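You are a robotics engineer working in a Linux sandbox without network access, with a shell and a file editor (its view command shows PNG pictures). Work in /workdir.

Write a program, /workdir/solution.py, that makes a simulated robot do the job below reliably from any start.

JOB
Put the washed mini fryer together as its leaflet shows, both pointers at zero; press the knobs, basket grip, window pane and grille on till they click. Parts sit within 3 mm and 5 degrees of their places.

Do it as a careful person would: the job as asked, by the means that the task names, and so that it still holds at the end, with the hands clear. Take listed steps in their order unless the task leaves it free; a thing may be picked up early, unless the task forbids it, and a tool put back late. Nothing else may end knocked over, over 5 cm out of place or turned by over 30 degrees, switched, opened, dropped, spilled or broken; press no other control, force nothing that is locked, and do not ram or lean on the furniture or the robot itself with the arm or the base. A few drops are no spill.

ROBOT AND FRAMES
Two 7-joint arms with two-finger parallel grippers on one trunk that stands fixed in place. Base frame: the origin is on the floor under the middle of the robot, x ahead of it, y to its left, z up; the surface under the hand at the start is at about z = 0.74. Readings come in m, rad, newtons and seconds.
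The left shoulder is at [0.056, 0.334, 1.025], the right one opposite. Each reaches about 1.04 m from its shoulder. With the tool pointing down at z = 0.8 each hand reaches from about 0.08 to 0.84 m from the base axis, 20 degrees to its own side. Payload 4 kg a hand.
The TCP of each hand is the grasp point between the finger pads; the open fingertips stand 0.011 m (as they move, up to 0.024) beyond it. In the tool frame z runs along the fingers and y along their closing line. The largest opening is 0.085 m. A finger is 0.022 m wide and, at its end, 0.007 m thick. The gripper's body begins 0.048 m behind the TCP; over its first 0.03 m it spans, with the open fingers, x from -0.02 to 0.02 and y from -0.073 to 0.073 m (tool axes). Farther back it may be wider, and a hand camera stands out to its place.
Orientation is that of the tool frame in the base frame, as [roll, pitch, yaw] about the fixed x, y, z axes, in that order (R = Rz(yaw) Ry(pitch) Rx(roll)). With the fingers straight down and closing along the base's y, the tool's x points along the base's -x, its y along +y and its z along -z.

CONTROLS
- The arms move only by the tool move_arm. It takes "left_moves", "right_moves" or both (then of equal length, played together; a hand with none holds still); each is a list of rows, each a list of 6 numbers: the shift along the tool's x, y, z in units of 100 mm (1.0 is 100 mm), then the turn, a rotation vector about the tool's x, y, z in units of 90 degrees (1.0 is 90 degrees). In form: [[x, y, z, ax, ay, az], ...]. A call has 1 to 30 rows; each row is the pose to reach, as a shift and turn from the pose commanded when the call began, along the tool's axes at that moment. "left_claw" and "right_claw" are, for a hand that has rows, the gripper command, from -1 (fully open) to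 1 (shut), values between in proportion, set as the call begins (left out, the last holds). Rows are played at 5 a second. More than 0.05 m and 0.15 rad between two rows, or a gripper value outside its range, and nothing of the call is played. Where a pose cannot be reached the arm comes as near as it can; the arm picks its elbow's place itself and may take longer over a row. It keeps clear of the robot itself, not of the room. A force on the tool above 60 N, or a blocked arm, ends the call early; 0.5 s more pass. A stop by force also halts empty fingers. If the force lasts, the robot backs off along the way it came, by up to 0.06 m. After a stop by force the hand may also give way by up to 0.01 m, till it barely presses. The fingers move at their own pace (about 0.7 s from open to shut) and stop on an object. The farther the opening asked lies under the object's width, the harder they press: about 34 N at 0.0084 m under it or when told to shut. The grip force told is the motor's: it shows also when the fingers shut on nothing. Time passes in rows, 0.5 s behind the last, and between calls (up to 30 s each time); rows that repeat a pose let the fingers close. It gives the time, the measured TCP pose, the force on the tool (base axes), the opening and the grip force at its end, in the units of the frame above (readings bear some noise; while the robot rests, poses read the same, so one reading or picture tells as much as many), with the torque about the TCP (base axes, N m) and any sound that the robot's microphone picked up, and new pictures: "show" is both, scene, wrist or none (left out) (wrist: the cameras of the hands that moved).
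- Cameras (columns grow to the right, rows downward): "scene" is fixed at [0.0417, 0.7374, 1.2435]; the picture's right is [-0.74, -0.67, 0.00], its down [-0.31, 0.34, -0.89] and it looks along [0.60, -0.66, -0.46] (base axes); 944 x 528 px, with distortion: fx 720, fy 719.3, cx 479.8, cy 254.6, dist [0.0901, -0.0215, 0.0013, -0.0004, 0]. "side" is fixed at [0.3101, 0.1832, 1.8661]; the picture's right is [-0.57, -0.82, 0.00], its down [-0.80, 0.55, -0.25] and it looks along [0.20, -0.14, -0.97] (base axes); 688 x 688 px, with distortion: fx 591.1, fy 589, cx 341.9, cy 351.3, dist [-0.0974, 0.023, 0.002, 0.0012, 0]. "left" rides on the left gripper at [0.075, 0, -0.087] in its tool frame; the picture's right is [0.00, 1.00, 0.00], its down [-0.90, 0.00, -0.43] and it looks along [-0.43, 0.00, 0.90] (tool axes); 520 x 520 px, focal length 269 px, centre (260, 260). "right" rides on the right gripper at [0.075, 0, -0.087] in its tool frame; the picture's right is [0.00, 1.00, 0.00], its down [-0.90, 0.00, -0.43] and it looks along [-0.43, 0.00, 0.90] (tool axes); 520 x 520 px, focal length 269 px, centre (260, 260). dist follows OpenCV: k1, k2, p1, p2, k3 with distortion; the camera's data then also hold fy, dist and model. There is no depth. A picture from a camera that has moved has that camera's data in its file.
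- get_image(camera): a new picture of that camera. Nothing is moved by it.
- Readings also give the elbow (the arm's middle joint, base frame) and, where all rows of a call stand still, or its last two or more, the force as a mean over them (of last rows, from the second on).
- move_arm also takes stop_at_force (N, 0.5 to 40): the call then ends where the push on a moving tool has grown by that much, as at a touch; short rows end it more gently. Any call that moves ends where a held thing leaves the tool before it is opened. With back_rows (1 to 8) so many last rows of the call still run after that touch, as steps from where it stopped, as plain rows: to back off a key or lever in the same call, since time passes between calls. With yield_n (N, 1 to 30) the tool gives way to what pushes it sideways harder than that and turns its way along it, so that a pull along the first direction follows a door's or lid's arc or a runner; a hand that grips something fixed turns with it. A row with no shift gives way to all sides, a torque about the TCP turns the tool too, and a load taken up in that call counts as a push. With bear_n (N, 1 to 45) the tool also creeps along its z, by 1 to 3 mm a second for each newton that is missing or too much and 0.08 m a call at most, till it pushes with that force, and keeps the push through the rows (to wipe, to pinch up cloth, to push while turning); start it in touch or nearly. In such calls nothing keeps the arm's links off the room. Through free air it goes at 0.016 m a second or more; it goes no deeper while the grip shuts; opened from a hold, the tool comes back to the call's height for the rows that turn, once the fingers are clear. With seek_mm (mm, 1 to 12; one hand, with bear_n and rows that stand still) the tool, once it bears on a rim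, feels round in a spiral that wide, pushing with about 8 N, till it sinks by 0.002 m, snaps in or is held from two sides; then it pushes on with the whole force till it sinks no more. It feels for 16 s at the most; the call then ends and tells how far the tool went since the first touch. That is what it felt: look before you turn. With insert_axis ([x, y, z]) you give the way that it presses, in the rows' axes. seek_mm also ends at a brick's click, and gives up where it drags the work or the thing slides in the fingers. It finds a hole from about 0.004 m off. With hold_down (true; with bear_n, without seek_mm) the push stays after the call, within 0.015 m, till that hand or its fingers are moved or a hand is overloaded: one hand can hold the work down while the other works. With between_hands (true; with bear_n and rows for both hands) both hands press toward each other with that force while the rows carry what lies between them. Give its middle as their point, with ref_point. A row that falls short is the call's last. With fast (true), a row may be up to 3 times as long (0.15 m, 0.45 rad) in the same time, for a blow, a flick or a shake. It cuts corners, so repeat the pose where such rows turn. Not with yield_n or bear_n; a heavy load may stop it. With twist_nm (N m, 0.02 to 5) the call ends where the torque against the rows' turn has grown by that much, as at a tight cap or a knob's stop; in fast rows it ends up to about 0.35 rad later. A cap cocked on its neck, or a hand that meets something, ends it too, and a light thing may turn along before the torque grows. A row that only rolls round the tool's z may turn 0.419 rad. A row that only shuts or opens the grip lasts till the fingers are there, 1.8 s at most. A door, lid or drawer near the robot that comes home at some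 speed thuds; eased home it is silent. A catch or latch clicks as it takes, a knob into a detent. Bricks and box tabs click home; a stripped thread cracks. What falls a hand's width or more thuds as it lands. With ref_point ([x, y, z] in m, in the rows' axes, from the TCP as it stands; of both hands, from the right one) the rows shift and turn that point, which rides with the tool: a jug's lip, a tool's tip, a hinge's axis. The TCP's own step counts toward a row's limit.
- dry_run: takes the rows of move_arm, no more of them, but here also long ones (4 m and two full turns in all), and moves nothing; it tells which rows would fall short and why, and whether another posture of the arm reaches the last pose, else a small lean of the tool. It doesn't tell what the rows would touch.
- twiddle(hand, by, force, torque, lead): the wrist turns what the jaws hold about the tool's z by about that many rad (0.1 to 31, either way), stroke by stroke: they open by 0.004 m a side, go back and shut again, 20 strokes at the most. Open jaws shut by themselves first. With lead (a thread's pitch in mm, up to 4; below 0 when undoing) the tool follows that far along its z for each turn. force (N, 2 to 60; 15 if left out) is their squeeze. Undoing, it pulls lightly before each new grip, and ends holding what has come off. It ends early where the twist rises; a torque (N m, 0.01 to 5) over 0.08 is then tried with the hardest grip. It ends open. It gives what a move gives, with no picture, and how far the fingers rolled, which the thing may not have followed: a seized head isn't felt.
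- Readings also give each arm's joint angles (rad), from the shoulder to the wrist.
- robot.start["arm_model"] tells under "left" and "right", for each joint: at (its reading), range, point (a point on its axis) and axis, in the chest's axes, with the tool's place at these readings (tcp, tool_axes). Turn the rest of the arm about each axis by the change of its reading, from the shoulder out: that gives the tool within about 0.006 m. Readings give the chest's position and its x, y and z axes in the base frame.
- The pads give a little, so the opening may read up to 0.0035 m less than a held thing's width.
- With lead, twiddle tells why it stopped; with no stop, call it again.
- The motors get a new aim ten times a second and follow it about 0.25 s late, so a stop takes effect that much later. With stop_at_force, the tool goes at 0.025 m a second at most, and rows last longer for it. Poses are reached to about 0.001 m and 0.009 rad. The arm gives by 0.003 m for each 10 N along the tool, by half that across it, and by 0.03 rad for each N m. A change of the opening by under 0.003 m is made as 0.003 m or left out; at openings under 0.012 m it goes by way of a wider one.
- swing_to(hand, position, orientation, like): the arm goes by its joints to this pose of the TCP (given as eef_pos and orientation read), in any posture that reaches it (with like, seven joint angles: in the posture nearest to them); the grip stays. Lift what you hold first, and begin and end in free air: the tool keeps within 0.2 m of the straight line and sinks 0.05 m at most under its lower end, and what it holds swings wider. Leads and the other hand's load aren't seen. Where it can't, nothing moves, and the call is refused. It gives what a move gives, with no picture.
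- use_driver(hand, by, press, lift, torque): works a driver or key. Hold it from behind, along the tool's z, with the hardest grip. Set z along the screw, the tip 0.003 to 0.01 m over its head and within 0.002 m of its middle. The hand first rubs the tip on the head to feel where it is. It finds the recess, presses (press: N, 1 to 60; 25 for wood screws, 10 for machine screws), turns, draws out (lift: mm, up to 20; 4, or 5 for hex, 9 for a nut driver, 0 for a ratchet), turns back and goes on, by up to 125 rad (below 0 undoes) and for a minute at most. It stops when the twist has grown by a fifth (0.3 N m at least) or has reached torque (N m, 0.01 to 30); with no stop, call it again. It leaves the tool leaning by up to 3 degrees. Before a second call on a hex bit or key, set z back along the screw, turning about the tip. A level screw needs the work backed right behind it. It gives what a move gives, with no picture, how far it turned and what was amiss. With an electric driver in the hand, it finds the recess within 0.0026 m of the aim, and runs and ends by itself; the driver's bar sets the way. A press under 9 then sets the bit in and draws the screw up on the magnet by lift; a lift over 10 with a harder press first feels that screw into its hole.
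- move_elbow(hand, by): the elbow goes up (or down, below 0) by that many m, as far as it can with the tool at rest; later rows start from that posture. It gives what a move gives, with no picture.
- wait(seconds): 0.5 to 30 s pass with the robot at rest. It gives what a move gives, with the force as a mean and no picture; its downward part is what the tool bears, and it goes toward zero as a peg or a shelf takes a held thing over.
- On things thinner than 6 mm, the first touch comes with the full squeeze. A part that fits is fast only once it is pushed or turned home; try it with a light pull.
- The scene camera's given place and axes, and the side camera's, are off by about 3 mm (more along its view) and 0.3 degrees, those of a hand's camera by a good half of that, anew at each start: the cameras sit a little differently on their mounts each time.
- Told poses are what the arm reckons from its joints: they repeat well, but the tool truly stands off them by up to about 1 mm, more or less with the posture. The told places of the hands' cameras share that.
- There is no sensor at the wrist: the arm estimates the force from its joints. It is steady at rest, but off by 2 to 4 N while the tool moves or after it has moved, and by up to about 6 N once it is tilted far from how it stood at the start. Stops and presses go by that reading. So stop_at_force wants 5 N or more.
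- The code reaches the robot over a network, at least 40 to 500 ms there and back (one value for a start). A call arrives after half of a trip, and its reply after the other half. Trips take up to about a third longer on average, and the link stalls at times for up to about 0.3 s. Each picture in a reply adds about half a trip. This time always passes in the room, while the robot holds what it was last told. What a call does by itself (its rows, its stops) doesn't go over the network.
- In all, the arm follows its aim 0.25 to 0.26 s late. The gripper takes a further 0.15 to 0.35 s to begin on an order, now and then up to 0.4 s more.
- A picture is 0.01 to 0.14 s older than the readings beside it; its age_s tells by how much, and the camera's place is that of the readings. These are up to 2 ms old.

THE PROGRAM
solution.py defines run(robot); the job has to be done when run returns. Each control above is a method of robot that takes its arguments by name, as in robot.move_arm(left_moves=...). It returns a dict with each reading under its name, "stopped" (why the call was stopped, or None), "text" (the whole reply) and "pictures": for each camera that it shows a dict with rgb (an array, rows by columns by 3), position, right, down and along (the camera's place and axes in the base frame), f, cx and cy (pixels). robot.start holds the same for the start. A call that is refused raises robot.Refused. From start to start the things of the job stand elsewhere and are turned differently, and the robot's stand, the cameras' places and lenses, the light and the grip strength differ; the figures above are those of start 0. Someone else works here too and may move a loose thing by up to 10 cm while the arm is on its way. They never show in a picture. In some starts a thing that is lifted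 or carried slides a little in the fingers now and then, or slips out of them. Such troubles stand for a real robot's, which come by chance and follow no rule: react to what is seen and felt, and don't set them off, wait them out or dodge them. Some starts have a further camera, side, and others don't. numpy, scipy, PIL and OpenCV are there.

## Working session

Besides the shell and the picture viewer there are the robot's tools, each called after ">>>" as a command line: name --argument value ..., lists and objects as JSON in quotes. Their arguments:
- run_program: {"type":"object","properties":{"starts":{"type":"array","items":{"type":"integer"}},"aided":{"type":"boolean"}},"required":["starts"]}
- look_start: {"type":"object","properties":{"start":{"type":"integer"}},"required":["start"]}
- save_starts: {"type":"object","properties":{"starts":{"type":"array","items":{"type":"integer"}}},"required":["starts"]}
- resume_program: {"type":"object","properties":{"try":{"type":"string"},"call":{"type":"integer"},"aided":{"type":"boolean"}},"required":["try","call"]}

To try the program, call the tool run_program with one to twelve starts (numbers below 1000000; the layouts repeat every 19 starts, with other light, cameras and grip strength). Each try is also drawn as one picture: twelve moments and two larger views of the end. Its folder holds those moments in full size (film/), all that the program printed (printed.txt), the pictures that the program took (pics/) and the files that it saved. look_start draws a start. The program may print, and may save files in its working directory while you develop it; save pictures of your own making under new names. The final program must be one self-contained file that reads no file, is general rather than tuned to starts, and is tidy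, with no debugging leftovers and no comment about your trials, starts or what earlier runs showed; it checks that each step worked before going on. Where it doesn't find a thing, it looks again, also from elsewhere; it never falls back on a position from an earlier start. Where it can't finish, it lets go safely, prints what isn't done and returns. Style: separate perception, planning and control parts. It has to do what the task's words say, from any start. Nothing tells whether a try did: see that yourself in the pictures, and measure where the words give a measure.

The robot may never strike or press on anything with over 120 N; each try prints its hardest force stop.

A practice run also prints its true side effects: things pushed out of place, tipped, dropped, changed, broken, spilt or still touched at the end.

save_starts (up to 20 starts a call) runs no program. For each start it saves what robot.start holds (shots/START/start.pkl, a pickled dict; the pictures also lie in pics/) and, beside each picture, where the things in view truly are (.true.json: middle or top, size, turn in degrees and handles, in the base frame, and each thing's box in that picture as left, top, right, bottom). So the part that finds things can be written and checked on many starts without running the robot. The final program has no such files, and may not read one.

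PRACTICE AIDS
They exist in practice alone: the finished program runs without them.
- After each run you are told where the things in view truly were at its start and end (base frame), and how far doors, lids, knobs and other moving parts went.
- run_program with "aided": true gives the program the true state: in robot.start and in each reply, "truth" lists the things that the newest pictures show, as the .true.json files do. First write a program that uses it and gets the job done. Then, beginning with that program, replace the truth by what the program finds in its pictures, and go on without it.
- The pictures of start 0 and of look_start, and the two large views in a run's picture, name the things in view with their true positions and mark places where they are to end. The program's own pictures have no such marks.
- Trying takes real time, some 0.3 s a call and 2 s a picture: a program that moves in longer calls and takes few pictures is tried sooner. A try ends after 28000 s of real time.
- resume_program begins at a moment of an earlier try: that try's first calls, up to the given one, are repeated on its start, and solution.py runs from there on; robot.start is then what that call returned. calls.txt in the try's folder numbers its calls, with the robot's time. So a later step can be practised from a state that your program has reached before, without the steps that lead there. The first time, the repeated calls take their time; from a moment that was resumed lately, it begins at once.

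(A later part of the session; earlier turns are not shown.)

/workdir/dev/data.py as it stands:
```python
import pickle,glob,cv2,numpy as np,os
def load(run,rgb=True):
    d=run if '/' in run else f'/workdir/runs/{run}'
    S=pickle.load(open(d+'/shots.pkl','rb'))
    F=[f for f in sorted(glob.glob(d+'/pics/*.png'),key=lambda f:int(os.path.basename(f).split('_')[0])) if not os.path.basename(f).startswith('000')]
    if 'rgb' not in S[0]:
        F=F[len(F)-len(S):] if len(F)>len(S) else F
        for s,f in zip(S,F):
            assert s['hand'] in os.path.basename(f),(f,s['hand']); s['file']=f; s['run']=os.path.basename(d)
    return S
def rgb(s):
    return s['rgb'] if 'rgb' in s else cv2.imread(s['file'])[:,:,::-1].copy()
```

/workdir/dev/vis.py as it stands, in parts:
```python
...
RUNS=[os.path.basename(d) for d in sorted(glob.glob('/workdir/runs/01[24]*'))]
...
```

View /workdir/v/m.png

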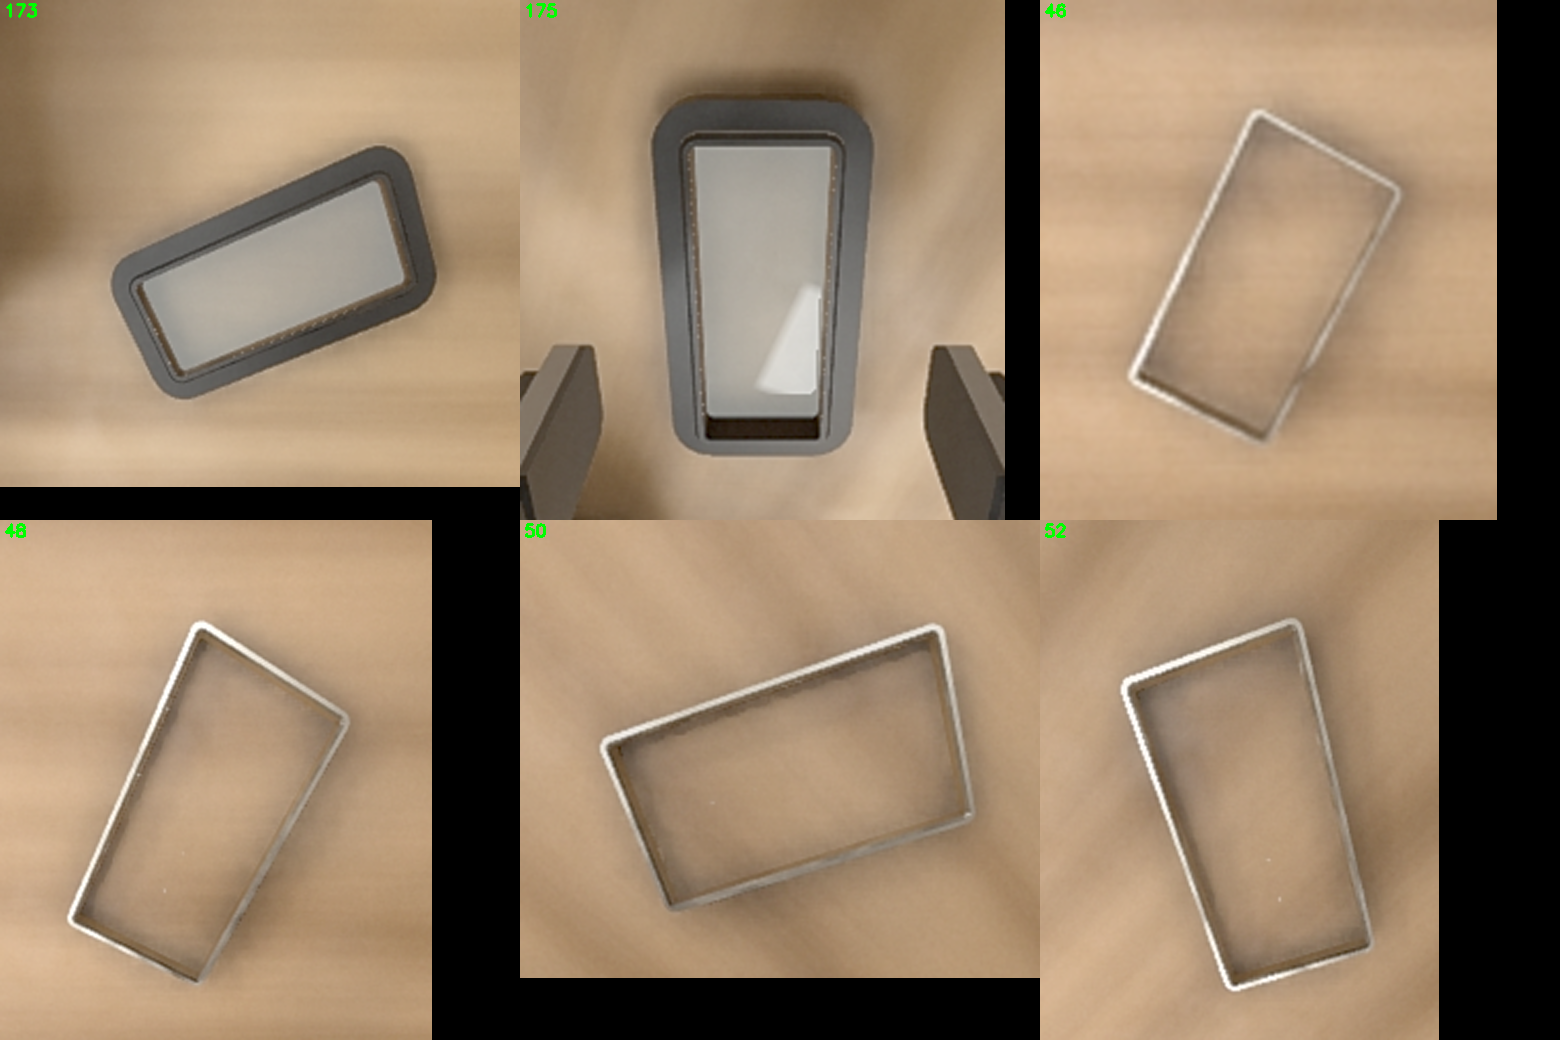

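```bash
cd /workdir; grep -h "E-0\.4[5-9]" runs/016_*/log.txt | cut -c1-150 | awk '{print}' | head -24; echo; grep -h -B3 "SEATED True" runs/016_*/log.txt | grep -A1 "MEASURE.*knob" | grep SEATED; cat runs/016_start44/printed.txt; tail -3 runs/016_start44/calls.txt | cut -c1-200
```

```text
55 142 travel<take<bring  r [0.7005, -0.2433, 0.9255] n15 F[-0.2, -1.0, -0.8] g74.8/0 E-0.45/0.09  
57 144 shift<take<bring  r [0.7001, -0.2452, 0.9053] n3 F[0.4, -1.1, -2.2] g74.8/0 E-0.46/0.09  
58 147 lower<take<bring {'stop_at_force': 7} r [0.7003, -0.2453, 0.8627] n12 F[-0.3, 1.9, -0.3] g74.8/0 E-0.46/0.10  
59 149 grip<take<bring  r [0.7, -0.2454, 0.863] n1 F[-0.9, 0.9, -0.4] g52.0/37 E-0.46/0.10  
60 150 rise<convey<insert  r [0.6999, -0.2448, 0.8873] n3 F[0.5, 1.2, -5.4] g52.0/37 E-0.46/0.10  
43 118 travel<take<bring  r [0.6129, -0.2437, 0.9255] n14 F[-0.2, 0.8, -1.9] g75.1/0 E-0.46/0.10  
45 120 shift<take<bring  r [0.6125, -0.2437, 0.9051] n3 F[-0.3, 0.3, -0.7] g75.1/0 E-0.46/0.10  
46 123 lower<take<bring {'stop_at_force': 7} r [0.6131, -0.2438, 0.862] n12 F[-0.7, 1.2, -0.1] g75.1/0 E-0.47/0.10  
47 125 grip<take<bring  r [0.6127, -0.2438, 0.8623] n1 F[-1.1, 0.9, -0.7] g52.0/33 E-0.47/0.10  
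48 126 rise<convey<insert  r [0.613, -0.2438, 0.8872] n3 F[-0.1, -0.6, -4.7] g52.0/33 E-0.46/0.10  
142 328 lower<take<bring {'stop_at_force': 7} r [0.5372, -0.4112, 0.802] n8 F[0.1, 0.3, -1.0] g31.9/0 E-0.45/0.07  
143 330 grip<take<bring  r [0.5372, -0.4112, 0.8022] n1 F[0.7, 0.8, -0.8] g13.9/33 E-0.45/0.07  
67 178 shift<take<bring  r [0.6663, -0.2231, 0.9053] n3 F[-2.2, -1.4, -0.2] g75.2/0 E-0.45/0.10  
68 181 lower<take<bring {'stop_at_force': 7} r [0.6665, -0.2236, 0.8625] n12 F[-0.6, -2.4, -1.5] g75.2/0 E-0.45/0.10  
69 183 grip<take<bring  r [0.6661, -0.2235, 0.8626] n1 F[-1.3, -2.6, -1.4] g52.1/36 E-0.45/0.10  
70 185 rise<convey<insert  r [0.6659, -0.2236, 0.8873] n3 F[-1.0, -1.2, -5.2] g52.1/36 E-0.45/0.10  
43 122 travel<take<bring  r [0.6105, -0.2343, 0.9261] n15 F[-1.6, -0.3, 1.0] g75.2/0 E-0.45/0.09  
45 124 shift<take<bring  r [0.6108, -0.2346, 0.905] n3 F[-1.5, -0.2, 3.1] g75.2/0 E-0.45/0.09  
46 127 lower<take<bring {'stop_at_force': 7} r [0.6104, -0.2352, 0.8623] n12 F[-0.2, 0.4, 2.5] g75.2/0 E-0.46/0.10  
47 130 grip<take<bring  r [0.6103, -0.2352, 0.8627] n1 F[-0.5, 0.4, 2.2] g52.1/39 E-0.46/0.10  
48 131 rise<convey<insert  r [0.6109, -0.2354, 0.8873] n3 F[-0.4, 1.0, -2.9] g52.1/38 E-0.45/0.10  
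57 146 travel<take<bring  r [0.6183, -0.2456, 0.9246] n14 F[-0.2, -0.4, -2.2] g75.2/0 E-0.46/0.10  
59 148 shift<take<bring  r [0.6171, -0.2468, 0.9056] n3 F[0.7, -1.0, -2.5] g75.2/0 E-0.47/0.11  
60 151 lower<take<bring {'stop_at_force': 7} r [0.6172, -0.2472, 0.863] n12 F[0.0, -1.2, -2.5] g75.2/0 E-0.47/0.11  

The fryer is put together.
251 556.5 s move_arm
252 556.7 s get_image
253 560.9 s move_arm
```

```bash
cd /workdir; cat > dev/s2.py <<'E'
from vis import *
for run in RUNS:
    S=load(run); last={}
    for s in S:
        for t in s['truth']:
            if t['name']=='pointer knob' and t['centre'][2]>0.9 and not(s['hold'] and 'knob' in s['hold'][0]): last[t['centre'][1]>-0.05]=(t['yaw'],t['tilt'],t['centre'])
            if t['name']=='heating unit': last['h']=t['yaw']
    if len(last)>1: print(run,last)
E
cd dev; python3 s2.py; sed -n '/basket grip cpu/,/cover cpu/p' ../runs/016_start40/log.txt | head -42 | cut -c1-190
```

```text
012_start27 {'h': -90.0, False: (-91.0, 0, [0.718, -0.078, 0.917])}
012_start35 {'h': -90.0, False: (-90.0, 2, [0.714, -0.077, 0.917]), True: (-89.0, 2, [0.714, -0.021, 0.917])}
014_start20 {'h': -90.0, False: (-90.0, 1, [0.715, -0.077, 0.917]), True: (-90.0, 1, [0.715, -0.021, 0.917])}
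014_start21 {'h': -90.0, False: (-90.0, 2, [0.714, -0.077, 0.917]), True: (-91.0, 2, [0.715, -0.021, 0.917])}
014_start22 {'h': -90.0, False: (-90.0, 2, [0.714, -0.077, 0.917]), True: (-90.0, 2, [0.714, -0.021, 0.917])}
014_start24 {'h': -90.0, False: (-89.0, 1, [0.715, -0.078, 0.917]), True: (-90.0, 1, [0.715, -0.022, 0.917])}
014_start25 {'h': -90.0, False: (-90.0, 2, [0.714, -0.077, 0.917]), True: (-90.0, 2, [0.714, -0.021, 0.917])}
014_start26 {'h': -90.0, False: (-90.0, 2, [0.714, -0.077, 0.917]), True: (-90.0, 2, [0.715, -0.021, 0.917])}
014_start28 {'h': -90.0, False: (-91.0, 2, [0.714, -0.079, 0.917]), True: (-90.0, 2, [0.714, -0.023, 0.917])}
014_start29 {'h': -90.0, False: (-90.0, 1, [0.716, -0.078, 0.917]), True: (-90.0, 1, [0.716, -0.022, 0.917])}
014_start31 {'h': -90.0, False: (-90.0, 1, [0.715, -0.078, 0.917]), True: (-90.0, 1, [0.715, -0.022, 0.917])}
014_start32 {'h': -90.0, False: (-90.0, 2, [0.715, -0.078, 0.917]), True: (-89.0, 2, [0.715, -0.022, 0.917])}
014_start33 {'h': -90.0, False: (-90.0, 2, [0.715, -0.078, 0.917]), True: (-90.0, 2, [0.715, -0.022, 0.917])}
014_start34 {'h': -90.0, False: (-90.0, 1, [0.716, -0.078, 0.917]), True: (-90.0, 1, [0.716, -0.022, 0.917])}
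===== basket grip cpu 60 wall 464
125 284 travel<park<travel  r [0.4302, -0.3499, 1.0397] n11 F[0.5, -1.7, -1.2] g85.1/0 E-0.34/0.00  
126 288 travel<look_at<inspect  l [0.6397, 0.3232, 0.8569] n11 F[1.2, 0.9, 1.2] g85.1/0 E0.32/0.01  
127 PIC l look_at<inspect<locate
    follow measure basket grip 0.97 seen 1.00 [0.3 0.5 0.2] a0.1
    follow measure basket grip 0.97 seen 1.00 [ 0.  -0.   0.6] a0.3
  MEASURE basket grip (0.6969 0.3240 0.7403 y-113.4 t0.0) 
  SEATED False [ 256.8  373.9 -129.9] a113.4
  TAKE ('left',) spin -113 lean [0. 0.] w 22 (0.6969 0.3240 0.7400 y-113.4 t0.0) -> (0.4406 -0.0502 0.8701 y0.0 t0.1)
128 291 travel<take<bring  l [0.6818, 0.2875, 0.8103] n11 F[0.7, 1.8, 0.8] g42.5/0 E0.26/0.05  
129 PIC l take<bring<fit
    follow take basket grip 0.95 seen 1.00 [ 0.6 -0.2  0.2] a0.1
130 294 shift<take<bring  l [0.682, 0.2871, 0.791] n3 F[-0.3, 0.1, 1.2] g42.5/0 E0.26/0.05  
131 296 lower<take<bring {'stop_at_force': 7} l [0.6818, 0.2872, 0.7676] n7 F[1.2, 0.5, 0.5] g42.5/0 E0.26/0.05  
132 298 grip<take<bring  l [0.6818, 0.2872, 0.7677] n1 F[1.3, 0.5, 0.7] g22.9/35 E0.26/0.05  
133 299 rise<convey<insert  l [0.682, 0.2872, 0.7928] n3 F[1.2, 1.3, -0.8] g22.9/35 E0.26/0.05  
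134 306 convey<insert<bring  l [0.529, 0.0198, 0.928] n30 F[0.7, -0.2, 0.2] g22.9/35 E0.25/0.09  
135 308 convey<insert<bring  l [0.5094, -0.0145, 0.9219] n6 F[0.9, 0.3, 0.6] g22.9/35 E0.24/0.11  
136 PIC l check_hold<insert<bring
  GAUGE 0.95 d[ 0.2 -0.  -0.5] a0.5 
    follow check_host basket 0.75 seen 0.66 [ 1.2  0.1 -0.1] a0.4
137 311 insert<bring<fit  l [0.4822, -0.0506, 0.9149] n4 F[1.3, 2.2, -0.1] g22.9/34 E0.22/0.11  
138 313 lower<insert<bring {'stop_at_force': 7} l [0.4827, -0.0504, 0.9003] n7 F[-0.1, 0.9, 1.5] g22.9/35 E0.21/0.11 STOP  7 (left hand): touch; the commanded pose now lies on the row's line
139 314 lower<insert<bring {'stop_at_force': 7} l [0.4825, -0.0508, 0.9003] n3 F[0.3, -0.3, 1.4] g22.9/35 E0.22/0.11 STOP  3 (left hand): touch; the commanded pose now lies on the row's line
140 316 bear<push_home<insert {'bear_n': 22.5} l [0.4822, -0.051, 0.8987] n5 F[-2.6, 5.3, 21.7] g22.9/35 E0.21/0.11  HEARD snap
141 317 bear<push_home<insert {'bear_n': 5} l [0.4823, -0.051, 0.8988] n5 F[0.5, 1.2, 4.5] g22.9/35 E0.21/0.11  
142 319 grip<release<insert  l [0.4823, -0.0509, 0.8986] n1 F[0.9, 0.4, 0.4] g30.1/0 E0.21/0.11  
143 320 rise<release<insert  l [0.4827, -0.0508, 0.9516] n4 F[0.2, 0.4, -0.7] g30.1/0 E0.22/0.10  
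144 327 travel<park<travel  l [0.4294, 0.3501, 1.0378] n27 F[0.2, 0.1, 0.1] g85.1/0 E0.34/0.00  
145 330 travel<look_at<inspect  r [0.3837, -0.0499, 0.9863] n11 F[0.4, -1.7, -0.1] g85.1/0 E-0.26/0.03  
146 PIC r look_at<inspect<locate
    follow measure basket grip 0.85 seen 1.00 [-0.  -0.8  0.3] a0.3
    follow measure basket grip 0.93 seen 1.00 [ 0.2 -0.3  2.8] a1.1
  MEASURE basket grip (0.4421 -0.0519 0.8734 y0.1 t1.1) CHANGED
147 333 travel<look_at<inspect  r [0.4044, -0.089, 1.0251] n8 F[-0.2, -1.7, -1.6] g85.1/0 E-0.29/0.04  
148 PIC r look_at<inspect<locate
    follow measure basket grip 0.88 seen 1.00 [-0.1  0.3 -0.1] a0.1
    follow measure basket grip 0.91 seen 1.00 [-0.1  0.5 -0.4] a2.3
  MEASURE basket grip (0.4419 -0.0512 0.8734 y0.1 t1.0) 
    follow check_host basket 0.92 seen 0.55 [-0.8 -0.6  0.1] a0.2
  SEATED False [ 0.7 -0.3  3. ] a1.0
  TAKE ('right',) spin -180 lean [ 0. -1.] w 22 (0.4419 -0.0512 0.8734 y0.1 t1.0) -> (0.4412 -0.0509 0.8704 y0.2 t0.2)
```

```bash
cd /workdir; sed -n '/oil pan cpu/,/SETBACK the oil pan is not to/p' runs/016_start47/log.txt | head -44 | cut -c1-210; sed -n '/oil pan cpu/,/SETBACK/p' runs/016_start46/log.txt | tail -28 | cut -c1-230
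```

```text
===== oil pan cpu 32 wall 163
20 72 travel<park<travel  r [0.4295, -0.35, 1.0413] n12 F[-0.4, 2.3, 0.9] g85.2/0 E-0.34/0.00  
21 74 travel<look_at<inspect  l [0.4461, 0.1558, 0.9792] n8 F[2.0, -0.7, 0.2] g85.2/0 E0.29/0.02  
22 PIC l look_at<inspect<locate
    follow measure oil pan 0.94 seen 0.96 [-0.4  0.1 -0.1] a0.0
    follow measure oil pan 0.94 seen 0.96 [ 0. -0. -0.] a0.0
  MEASURE oil pan (0.4976 0.1560 0.7401 y173.5 t0.1) 
  SEATED False [  94.5 -206.4  -31. ] a6.7
  TAKE ('right', 'left') spin 173 lean [-10.   1.] w 11 (0.4976 0.1560 0.7400 y173.5 t0.0) -> (0.5928 -0.0501 0.7710 y-179.8 t0.0)
23 79 travel<take<bring  r [0.4936, 0.0317, 0.8871] n15 F[-0.3, 1.4, 1.6] g30.0/0 E-0.17/0.03  
24 81 travel<take<bring  l [0.51, 0.2786, 0.8872] n7 F[1.2, -0.3, 0.7] g30.0/0 E0.33/0.02  
25 82 shift<take<bring  l [0.5099, 0.229, 0.8866] n4 F[2.7, -0.7, 1.0] g30.0/0 E0.30/0.02 r [0.4933, 0.0822, 0.8869] n4 F[-0.3, 1.9, -0.4] g30.0/0 E-0.13/0.02  
26 PIC r take<bring<fit
27 PIC l take<bring<fit
    follow take oil pan 0.86 seen 0.67 [0.1 0.1 0.4] a0.1
    follow take oil pan 0.91 seen 0.65 [0.4 0.4 0.1] a0.0
28 85 shift<take<bring  l [0.5115, 0.2285, 0.8684] n3 F[2.5, -0.6, 1.2] g30.0/0 E0.30/0.02 r [0.4947, 0.0828, 0.8675] n3 F[-0.4, 3.0, -1.1] g30.0/0 E-0.13/0.02  
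29 88 lower<take<bring {'stop_at_force': 7} l [0.5108, 0.2283, 0.8374] n9 F[1.2, -2.4, 2.4] g30.0/0 E0.30/0.03 r [0.4948, 0.0825, 0.8376] n9 F[-0.5, 0.7, -1.0] g30.0/0 E-0.13/0.02  
30 89 grip<take<bring  l [0.5109, 0.2282, 0.8376] n1 F[1.2, -2.7, 3.0] g11.6/35 E0.30/0.03 r [0.4948, 0.0828, 0.8379] n1 F[-0.4, 0.4, -0.8] g11.6/35 E-0.13/0.02  
31 90 rise<convey<insert  l [0.5111, 0.2282, 0.8627] n3 F[0.4, -0.4, -1.6] g11.6/35 E0.30/0.03 r [0.495, 0.0829, 0.863] n3 F[-0.4, -0.5, -1.8] g11.6/35 E-0.13/0.02  
32 92 convey<insert<bring  l [0.5135, 0.2234, 0.9758] n14 F[2.4, -0.2, 1.4] g0.0/28 E0.30/0.02 r [0.4968, 0.0778, 0.9748] n14 F[0.3, 1.6, -3.7] g10.8/34 E-0.14/0.02 STOP  5 (left hand): the held thing left the 
33 94 convey<insert<bring   
  SETBACK the oil pan is not in the fingers
34 95 rise<put_back<recover  l [0.5133, 0.2234, 1.0059] n3 F[1.0, 0.3, 1.2] g0.0/28 E0.31/0.02  
35 97 travel<park<put_back  l [0.4295, 0.3501, 1.0401] n7 F[2.7, -1.2, 0.9] g85.2/0 E0.34/0.01  
36 98 rise<convey<set_down  r [0.4965, 0.0772, 1.0] n3 F[0.1, -0.4, -2.0] g10.8/35 E-0.14/0.02  
37 100 convey<set_down<put_back  r [0.4932, 0.0827, 0.9522] n4 F[-0.3, 1.6, -2.5] g10.8/35 E-0.14/0.02  
38 104 lower<set_down<put_back {'stop_at_force': 7} r [0.4943, 0.0817, 0.888] n30 F[0.0, -0.5, -3.0] g10.8/35 E-0.13/0.02 STOP  19 (right hand): touch; the commanded pose now lies on the row's line, as far alon
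39 106 lower<set_down<put_back {'stop_at_force': 7} r [0.4942, 0.0827, 0.8841] n15 F[-0.1, -0.4, -1.8] g10.8/35 E-0.14/0.02 STOP  4 (right hand): touch; the commanded pose now lies on the row's line, as far alo
40 107 lower<set_down<put_back {'stop_at_force': 7} r [0.4937, 0.0826, 0.8843] n14 F[-2.1, -1.1, -1.5] g10.8/35 E-0.13/0.02 STOP  3 (right hand): touch; the commanded pose now lies on the row's line, as far alo
41 109 grip<release<set_down  r [0.4939, 0.0824, 0.8831] n1 F[-1.5, -2.2, -0.5] g18.0/1 E-0.13/0.02  
42 110 rise<release<set_down  r [0.4938, 0.0834, 0.9388] n4 F[-1.6, 0.8, 0.4] g18.0/0 E-0.14/0.02  
43 112 rise<recover<fit  r [0.4943, 0.0836, 0.9787] n4 F[0.4, 0.6, 0.0] g18.0/0 E-0.14/0.02  
44 114 travel<look_at<inspect_alone  r [0.5429, -0.049, 1.0593] n7 F[-0.1, 2.2, 1.2] g85.2/0 E-0.22/0.02  
45 PIC r look_at<inspect_alone<locate_fryer
    follow inspect_alone housing 0.95 seen 0.93 [ 0.1 -0.   0.1] a0.0
46 118 travel<park<travel  r [0.4302, -0.3494, 1.0401] n11 F[-0.3, 2.0, -0.7] g85.2/0 E-0.34/0.00  
47 120 travel<look_at<inspect  l [0.4449, 0.1557, 0.9794] n8 F[2.0, -0.2, 2.0] g85.2/0 E0.30/0.02  
48 PIC l look_at<inspect<locate
    follow measure oil pan 0.25 seen 0.97 [ -1.5 -11.1   0.2] a1.2
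    follow measure oil pan 0.36 seen 0.97 [-1.1 -5.   2.7] a5.2
  MEASURE oil pan None 
49 123 travel<look_at<inspect  l [0.4648, 0.1226, 1.0295] n9 F[1.6, -0.4, 1.1] g85.2/0 E0.27/0.01  
50 PIC l look_at<inspect<locate
    follow take oil pan 0.86 seen 0.71 [ 0.3  0.6 -0.1] a0.0
28 90 shift<take<bring  l [0.5061, 0.2188, 0.8673] n3 F[1.6, 2.0, 0.7] g29.6/0 E0.30/0.02 r [0.4882, 0.072, 0.8672] n3 F[1.0, 1.1, 1.2] g29.6/0 E-0.13/0.02  
29 93 lower<take<bring {'stop_at_force': 7} l [0.5058, 0.219, 0.837] n9 F[1.4, 2.1, 1.4] g29.6/0 E0.29/0.02 r [0.4873, 0.0726, 0.8367] n9 F[2.5, -0.1, 4.1] g29.6/0 E-0.12/0.02  
30 95 grip<take<bring  l [0.5059, 0.2182, 0.8373] n1 F[1.4, 0.7, 2.0] g11.6/36 E0.30/0.02 r [0.4878, 0.073, 0.8371] n1 F[2.5, 1.2, 3.2] g11.6/35 E-0.13/0.02  
31 96 rise<convey<insert  l [0.5062, 0.2179, 0.8618] n3 F[1.1, -0.3, -1.1] g11.6/36 E0.30/0.02 r [0.4884, 0.0728, 0.8614] n3 F[1.4, 2.0, -0.5] g11.6/36 E-0.13/0.02  
32 100 convey<insert<bring  l [0.5886, 0.0234, 0.9757] n14 F[1.0, -0.2, -1.8] g10.8/35 E0.20/0.02 r [0.5889, -0.1226, 0.9758] n14 F[0.2, 2.5, 2.2] g11.2/35 E-0.27/0.03  
33 PIC r check_hold<insert<bring
34 102 insert<bring<fit  l [0.5881, 0.0234, 0.9677] n3 F[1.0, -2.7, -1.4] g10.8/36 E0.20/0.02 r [0.5881, -0.1228, 0.9686] n3 F[0.6, 2.9, 2.2] g11.2/36 E-0.27/0.03  
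35 104 lower<insert<bring {'stop_at_force': 7} l [0.5886, 0.021, 0.958] n27 F[1.4, -1.8, -1.1] g10.8/36 E0.20/0.02 r [0.588, -0.1246, 0.9554] n27 F[0.9, 0.0, 1.5] g11.2/36 E-0.27/0.03 STOP  6 (left hand): touch; the commanded pose
36 105 lower<insert<bring {'stop_at_force': 7} l [0.5891, 0.021, 0.9572] n25 F[3.2, -2.4, -2.2] g10.8/36 E0.20/0.02 r [0.588, -0.1241, 0.9523] n25 F[-1.0, -2.0, 2.0] g11.2/36 E-0.27/0.03 STOP  3 (left hand): touch; the commanded p
37 107 lower<insert<bring {'stop_at_force': 7} l [0.5895, 0.0202, 0.9563] n24 F[2.9, -1.9, -2.5] g10.8/36 E0.20/0.02 r [0.5879, -0.1246, 0.9488] n24 F[0.0, -1.8, 2.7] g11.2/36 E-0.27/0.03 STOP  3 (left hand): touch; the commanded 
38 108 shift<insert<bring  l [0.5886, 0.0249, 0.981] n3 F[2.8, -2.6, -0.2] g10.8/35 E0.21/0.02 r [0.5889, -0.1208, 0.9799] n3 F[1.1, 3.6, -2.1] g11.2/36 E-0.27/0.03  
39 110 shift<insert<bring  l [0.5885, 0.0246, 0.9765] n3 F[3.1, -1.9, -0.3] g10.8/36 E0.21/0.02 r [0.5891, -0.121, 0.9761] n3 F[0.6, 3.5, 0.1] g11.2/36 E-0.27/0.03  
40 PIC r check_hold<insert<bring
41 111 insert<bring<fit  l [0.5879, 0.0238, 0.9686] n3 F[2.0, -2.5, -0.3] g10.8/35 E0.20/0.02 r [0.5878, -0.122, 0.968] n3 F[1.0, 5.3, 0.7] g11.2/35 E-0.27/0.03  
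42 113 lower<insert<bring {'stop_at_force': 7} l [0.5878, 0.0211, 0.9584] n27 F[1.6, -0.3, -0.5] g10.8/36 E0.20/0.02 r [0.5879, -0.1244, 0.955] n27 F[-0.8, 0.4, 0.3] g11.2/36 E-0.27/0.03 STOP  6 (left hand): touch; the commanded p
43 115 lower<insert<bring {'stop_at_force': 7} l [0.588, 0.0198, 0.9578] n25 F[2.1, 0.2, 0.2] g10.8/36 E0.20/0.02 r [0.5876, -0.1255, 0.9538] n25 F[0.8, -1.5, 1.4] g11.2/36 E-0.27/0.03 STOP  3 (left hand): touch; the commanded pos
44 116 lower<insert<bring {'stop_at_force': 7} l [0.5885, 0.0198, 0.9566] n25 F[2.9, -1.8, -1.9] g10.8/36 E0.20/0.02 r [0.5882, -0.1249, 0.9517] n25 F[-0.3, -0.9, 3.1] g11.2/36 E-0.26/0.03 STOP  4 (left hand): touch; the commanded
45 118 shift<insert<bring  l [0.5879, 0.0251, 0.9807] n3 F[0.7, -1.8, -0.7] g10.8/36 E0.21/0.02 r [0.588, -0.1206, 0.9788] n3 F[0.7, 4.0, -1.1] g11.2/36 E-0.27/0.03  
46 119 shift<insert<bring  l [0.588, 0.0247, 0.9766] n3 F[1.2, -2.7, -1.0] g10.8/36 E0.20/0.02 r [0.5883, -0.1209, 0.9746] n3 F[1.1, 4.4, 0.4] g11.2/36 E-0.27/0.03  
47 PIC r check_hold<insert<bring
48 121 insert<bring<fit  l [0.5885, 0.0241, 0.9687] n3 F[1.8, -3.3, -0.6] g10.8/36 E0.20/0.02 r [0.5882, -0.1216, 0.9686] n3 F[0.4, 5.1, 0.9] g11.2/36 E-0.26/0.03  
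49 123 lower<insert<bring {'stop_at_force': 7} l [0.588, 0.0237, 0.9605] n27 F[0.9, -2.2, -0.9] g10.8/36 E0.20/0.02 r [0.5882, -0.1221, 0.9589] n27 F[0.6, 3.4, 0.1] g11.2/36 E-0.27/0.03 STOP  5 (left hand): touch; the commanded po
50 124 lower<insert<bring {'stop_at_force': 7} l [0.5877, 0.0232, 0.9587] n25 F[0.5, -1.7, -2.3] g10.8/36 E0.20/0.02 r [0.5885, -0.1221, 0.9561] n25 F[0.9, 2.8, 0.6] g11.2/36 E-0.26/0.03 STOP  4 (left hand): touch; the commanded p
51 126 lower<insert<bring {'stop_at_force': 7} l [0.5872, 0.023, 0.9591] n25 F[1.6, -1.5, -1.7] g10.8/35 E0.20/0.02 r [0.5883, -0.122, 0.954] n25 F[1.1, 3.1, 0.0] g10.8/36 E-0.26/0.03 STOP  3 (left hand): touch; the commanded pose
52 127 shift<insert<bring  l [0.5886, 0.0241, 0.9797] n3 F[0.9, -3.7, -2.2] g10.8/36 E0.20/0.02 r [0.5888, -0.1219, 0.9808] n3 F[2.5, 6.7, -0.7] g11.2/35 E-0.26/0.02  
53 129 shift<insert<bring  l [0.5885, 0.0245, 0.9758] n3 F[1.0, -3.3, -1.7] g10.8/36 E0.20/0.02 r [0.5889, -0.1214, 0.9768] n3 F[1.9, 6.1, 1.9] g11.2/36 E-0.26/0.02  
  SETBACK the oil pan does not go in
```

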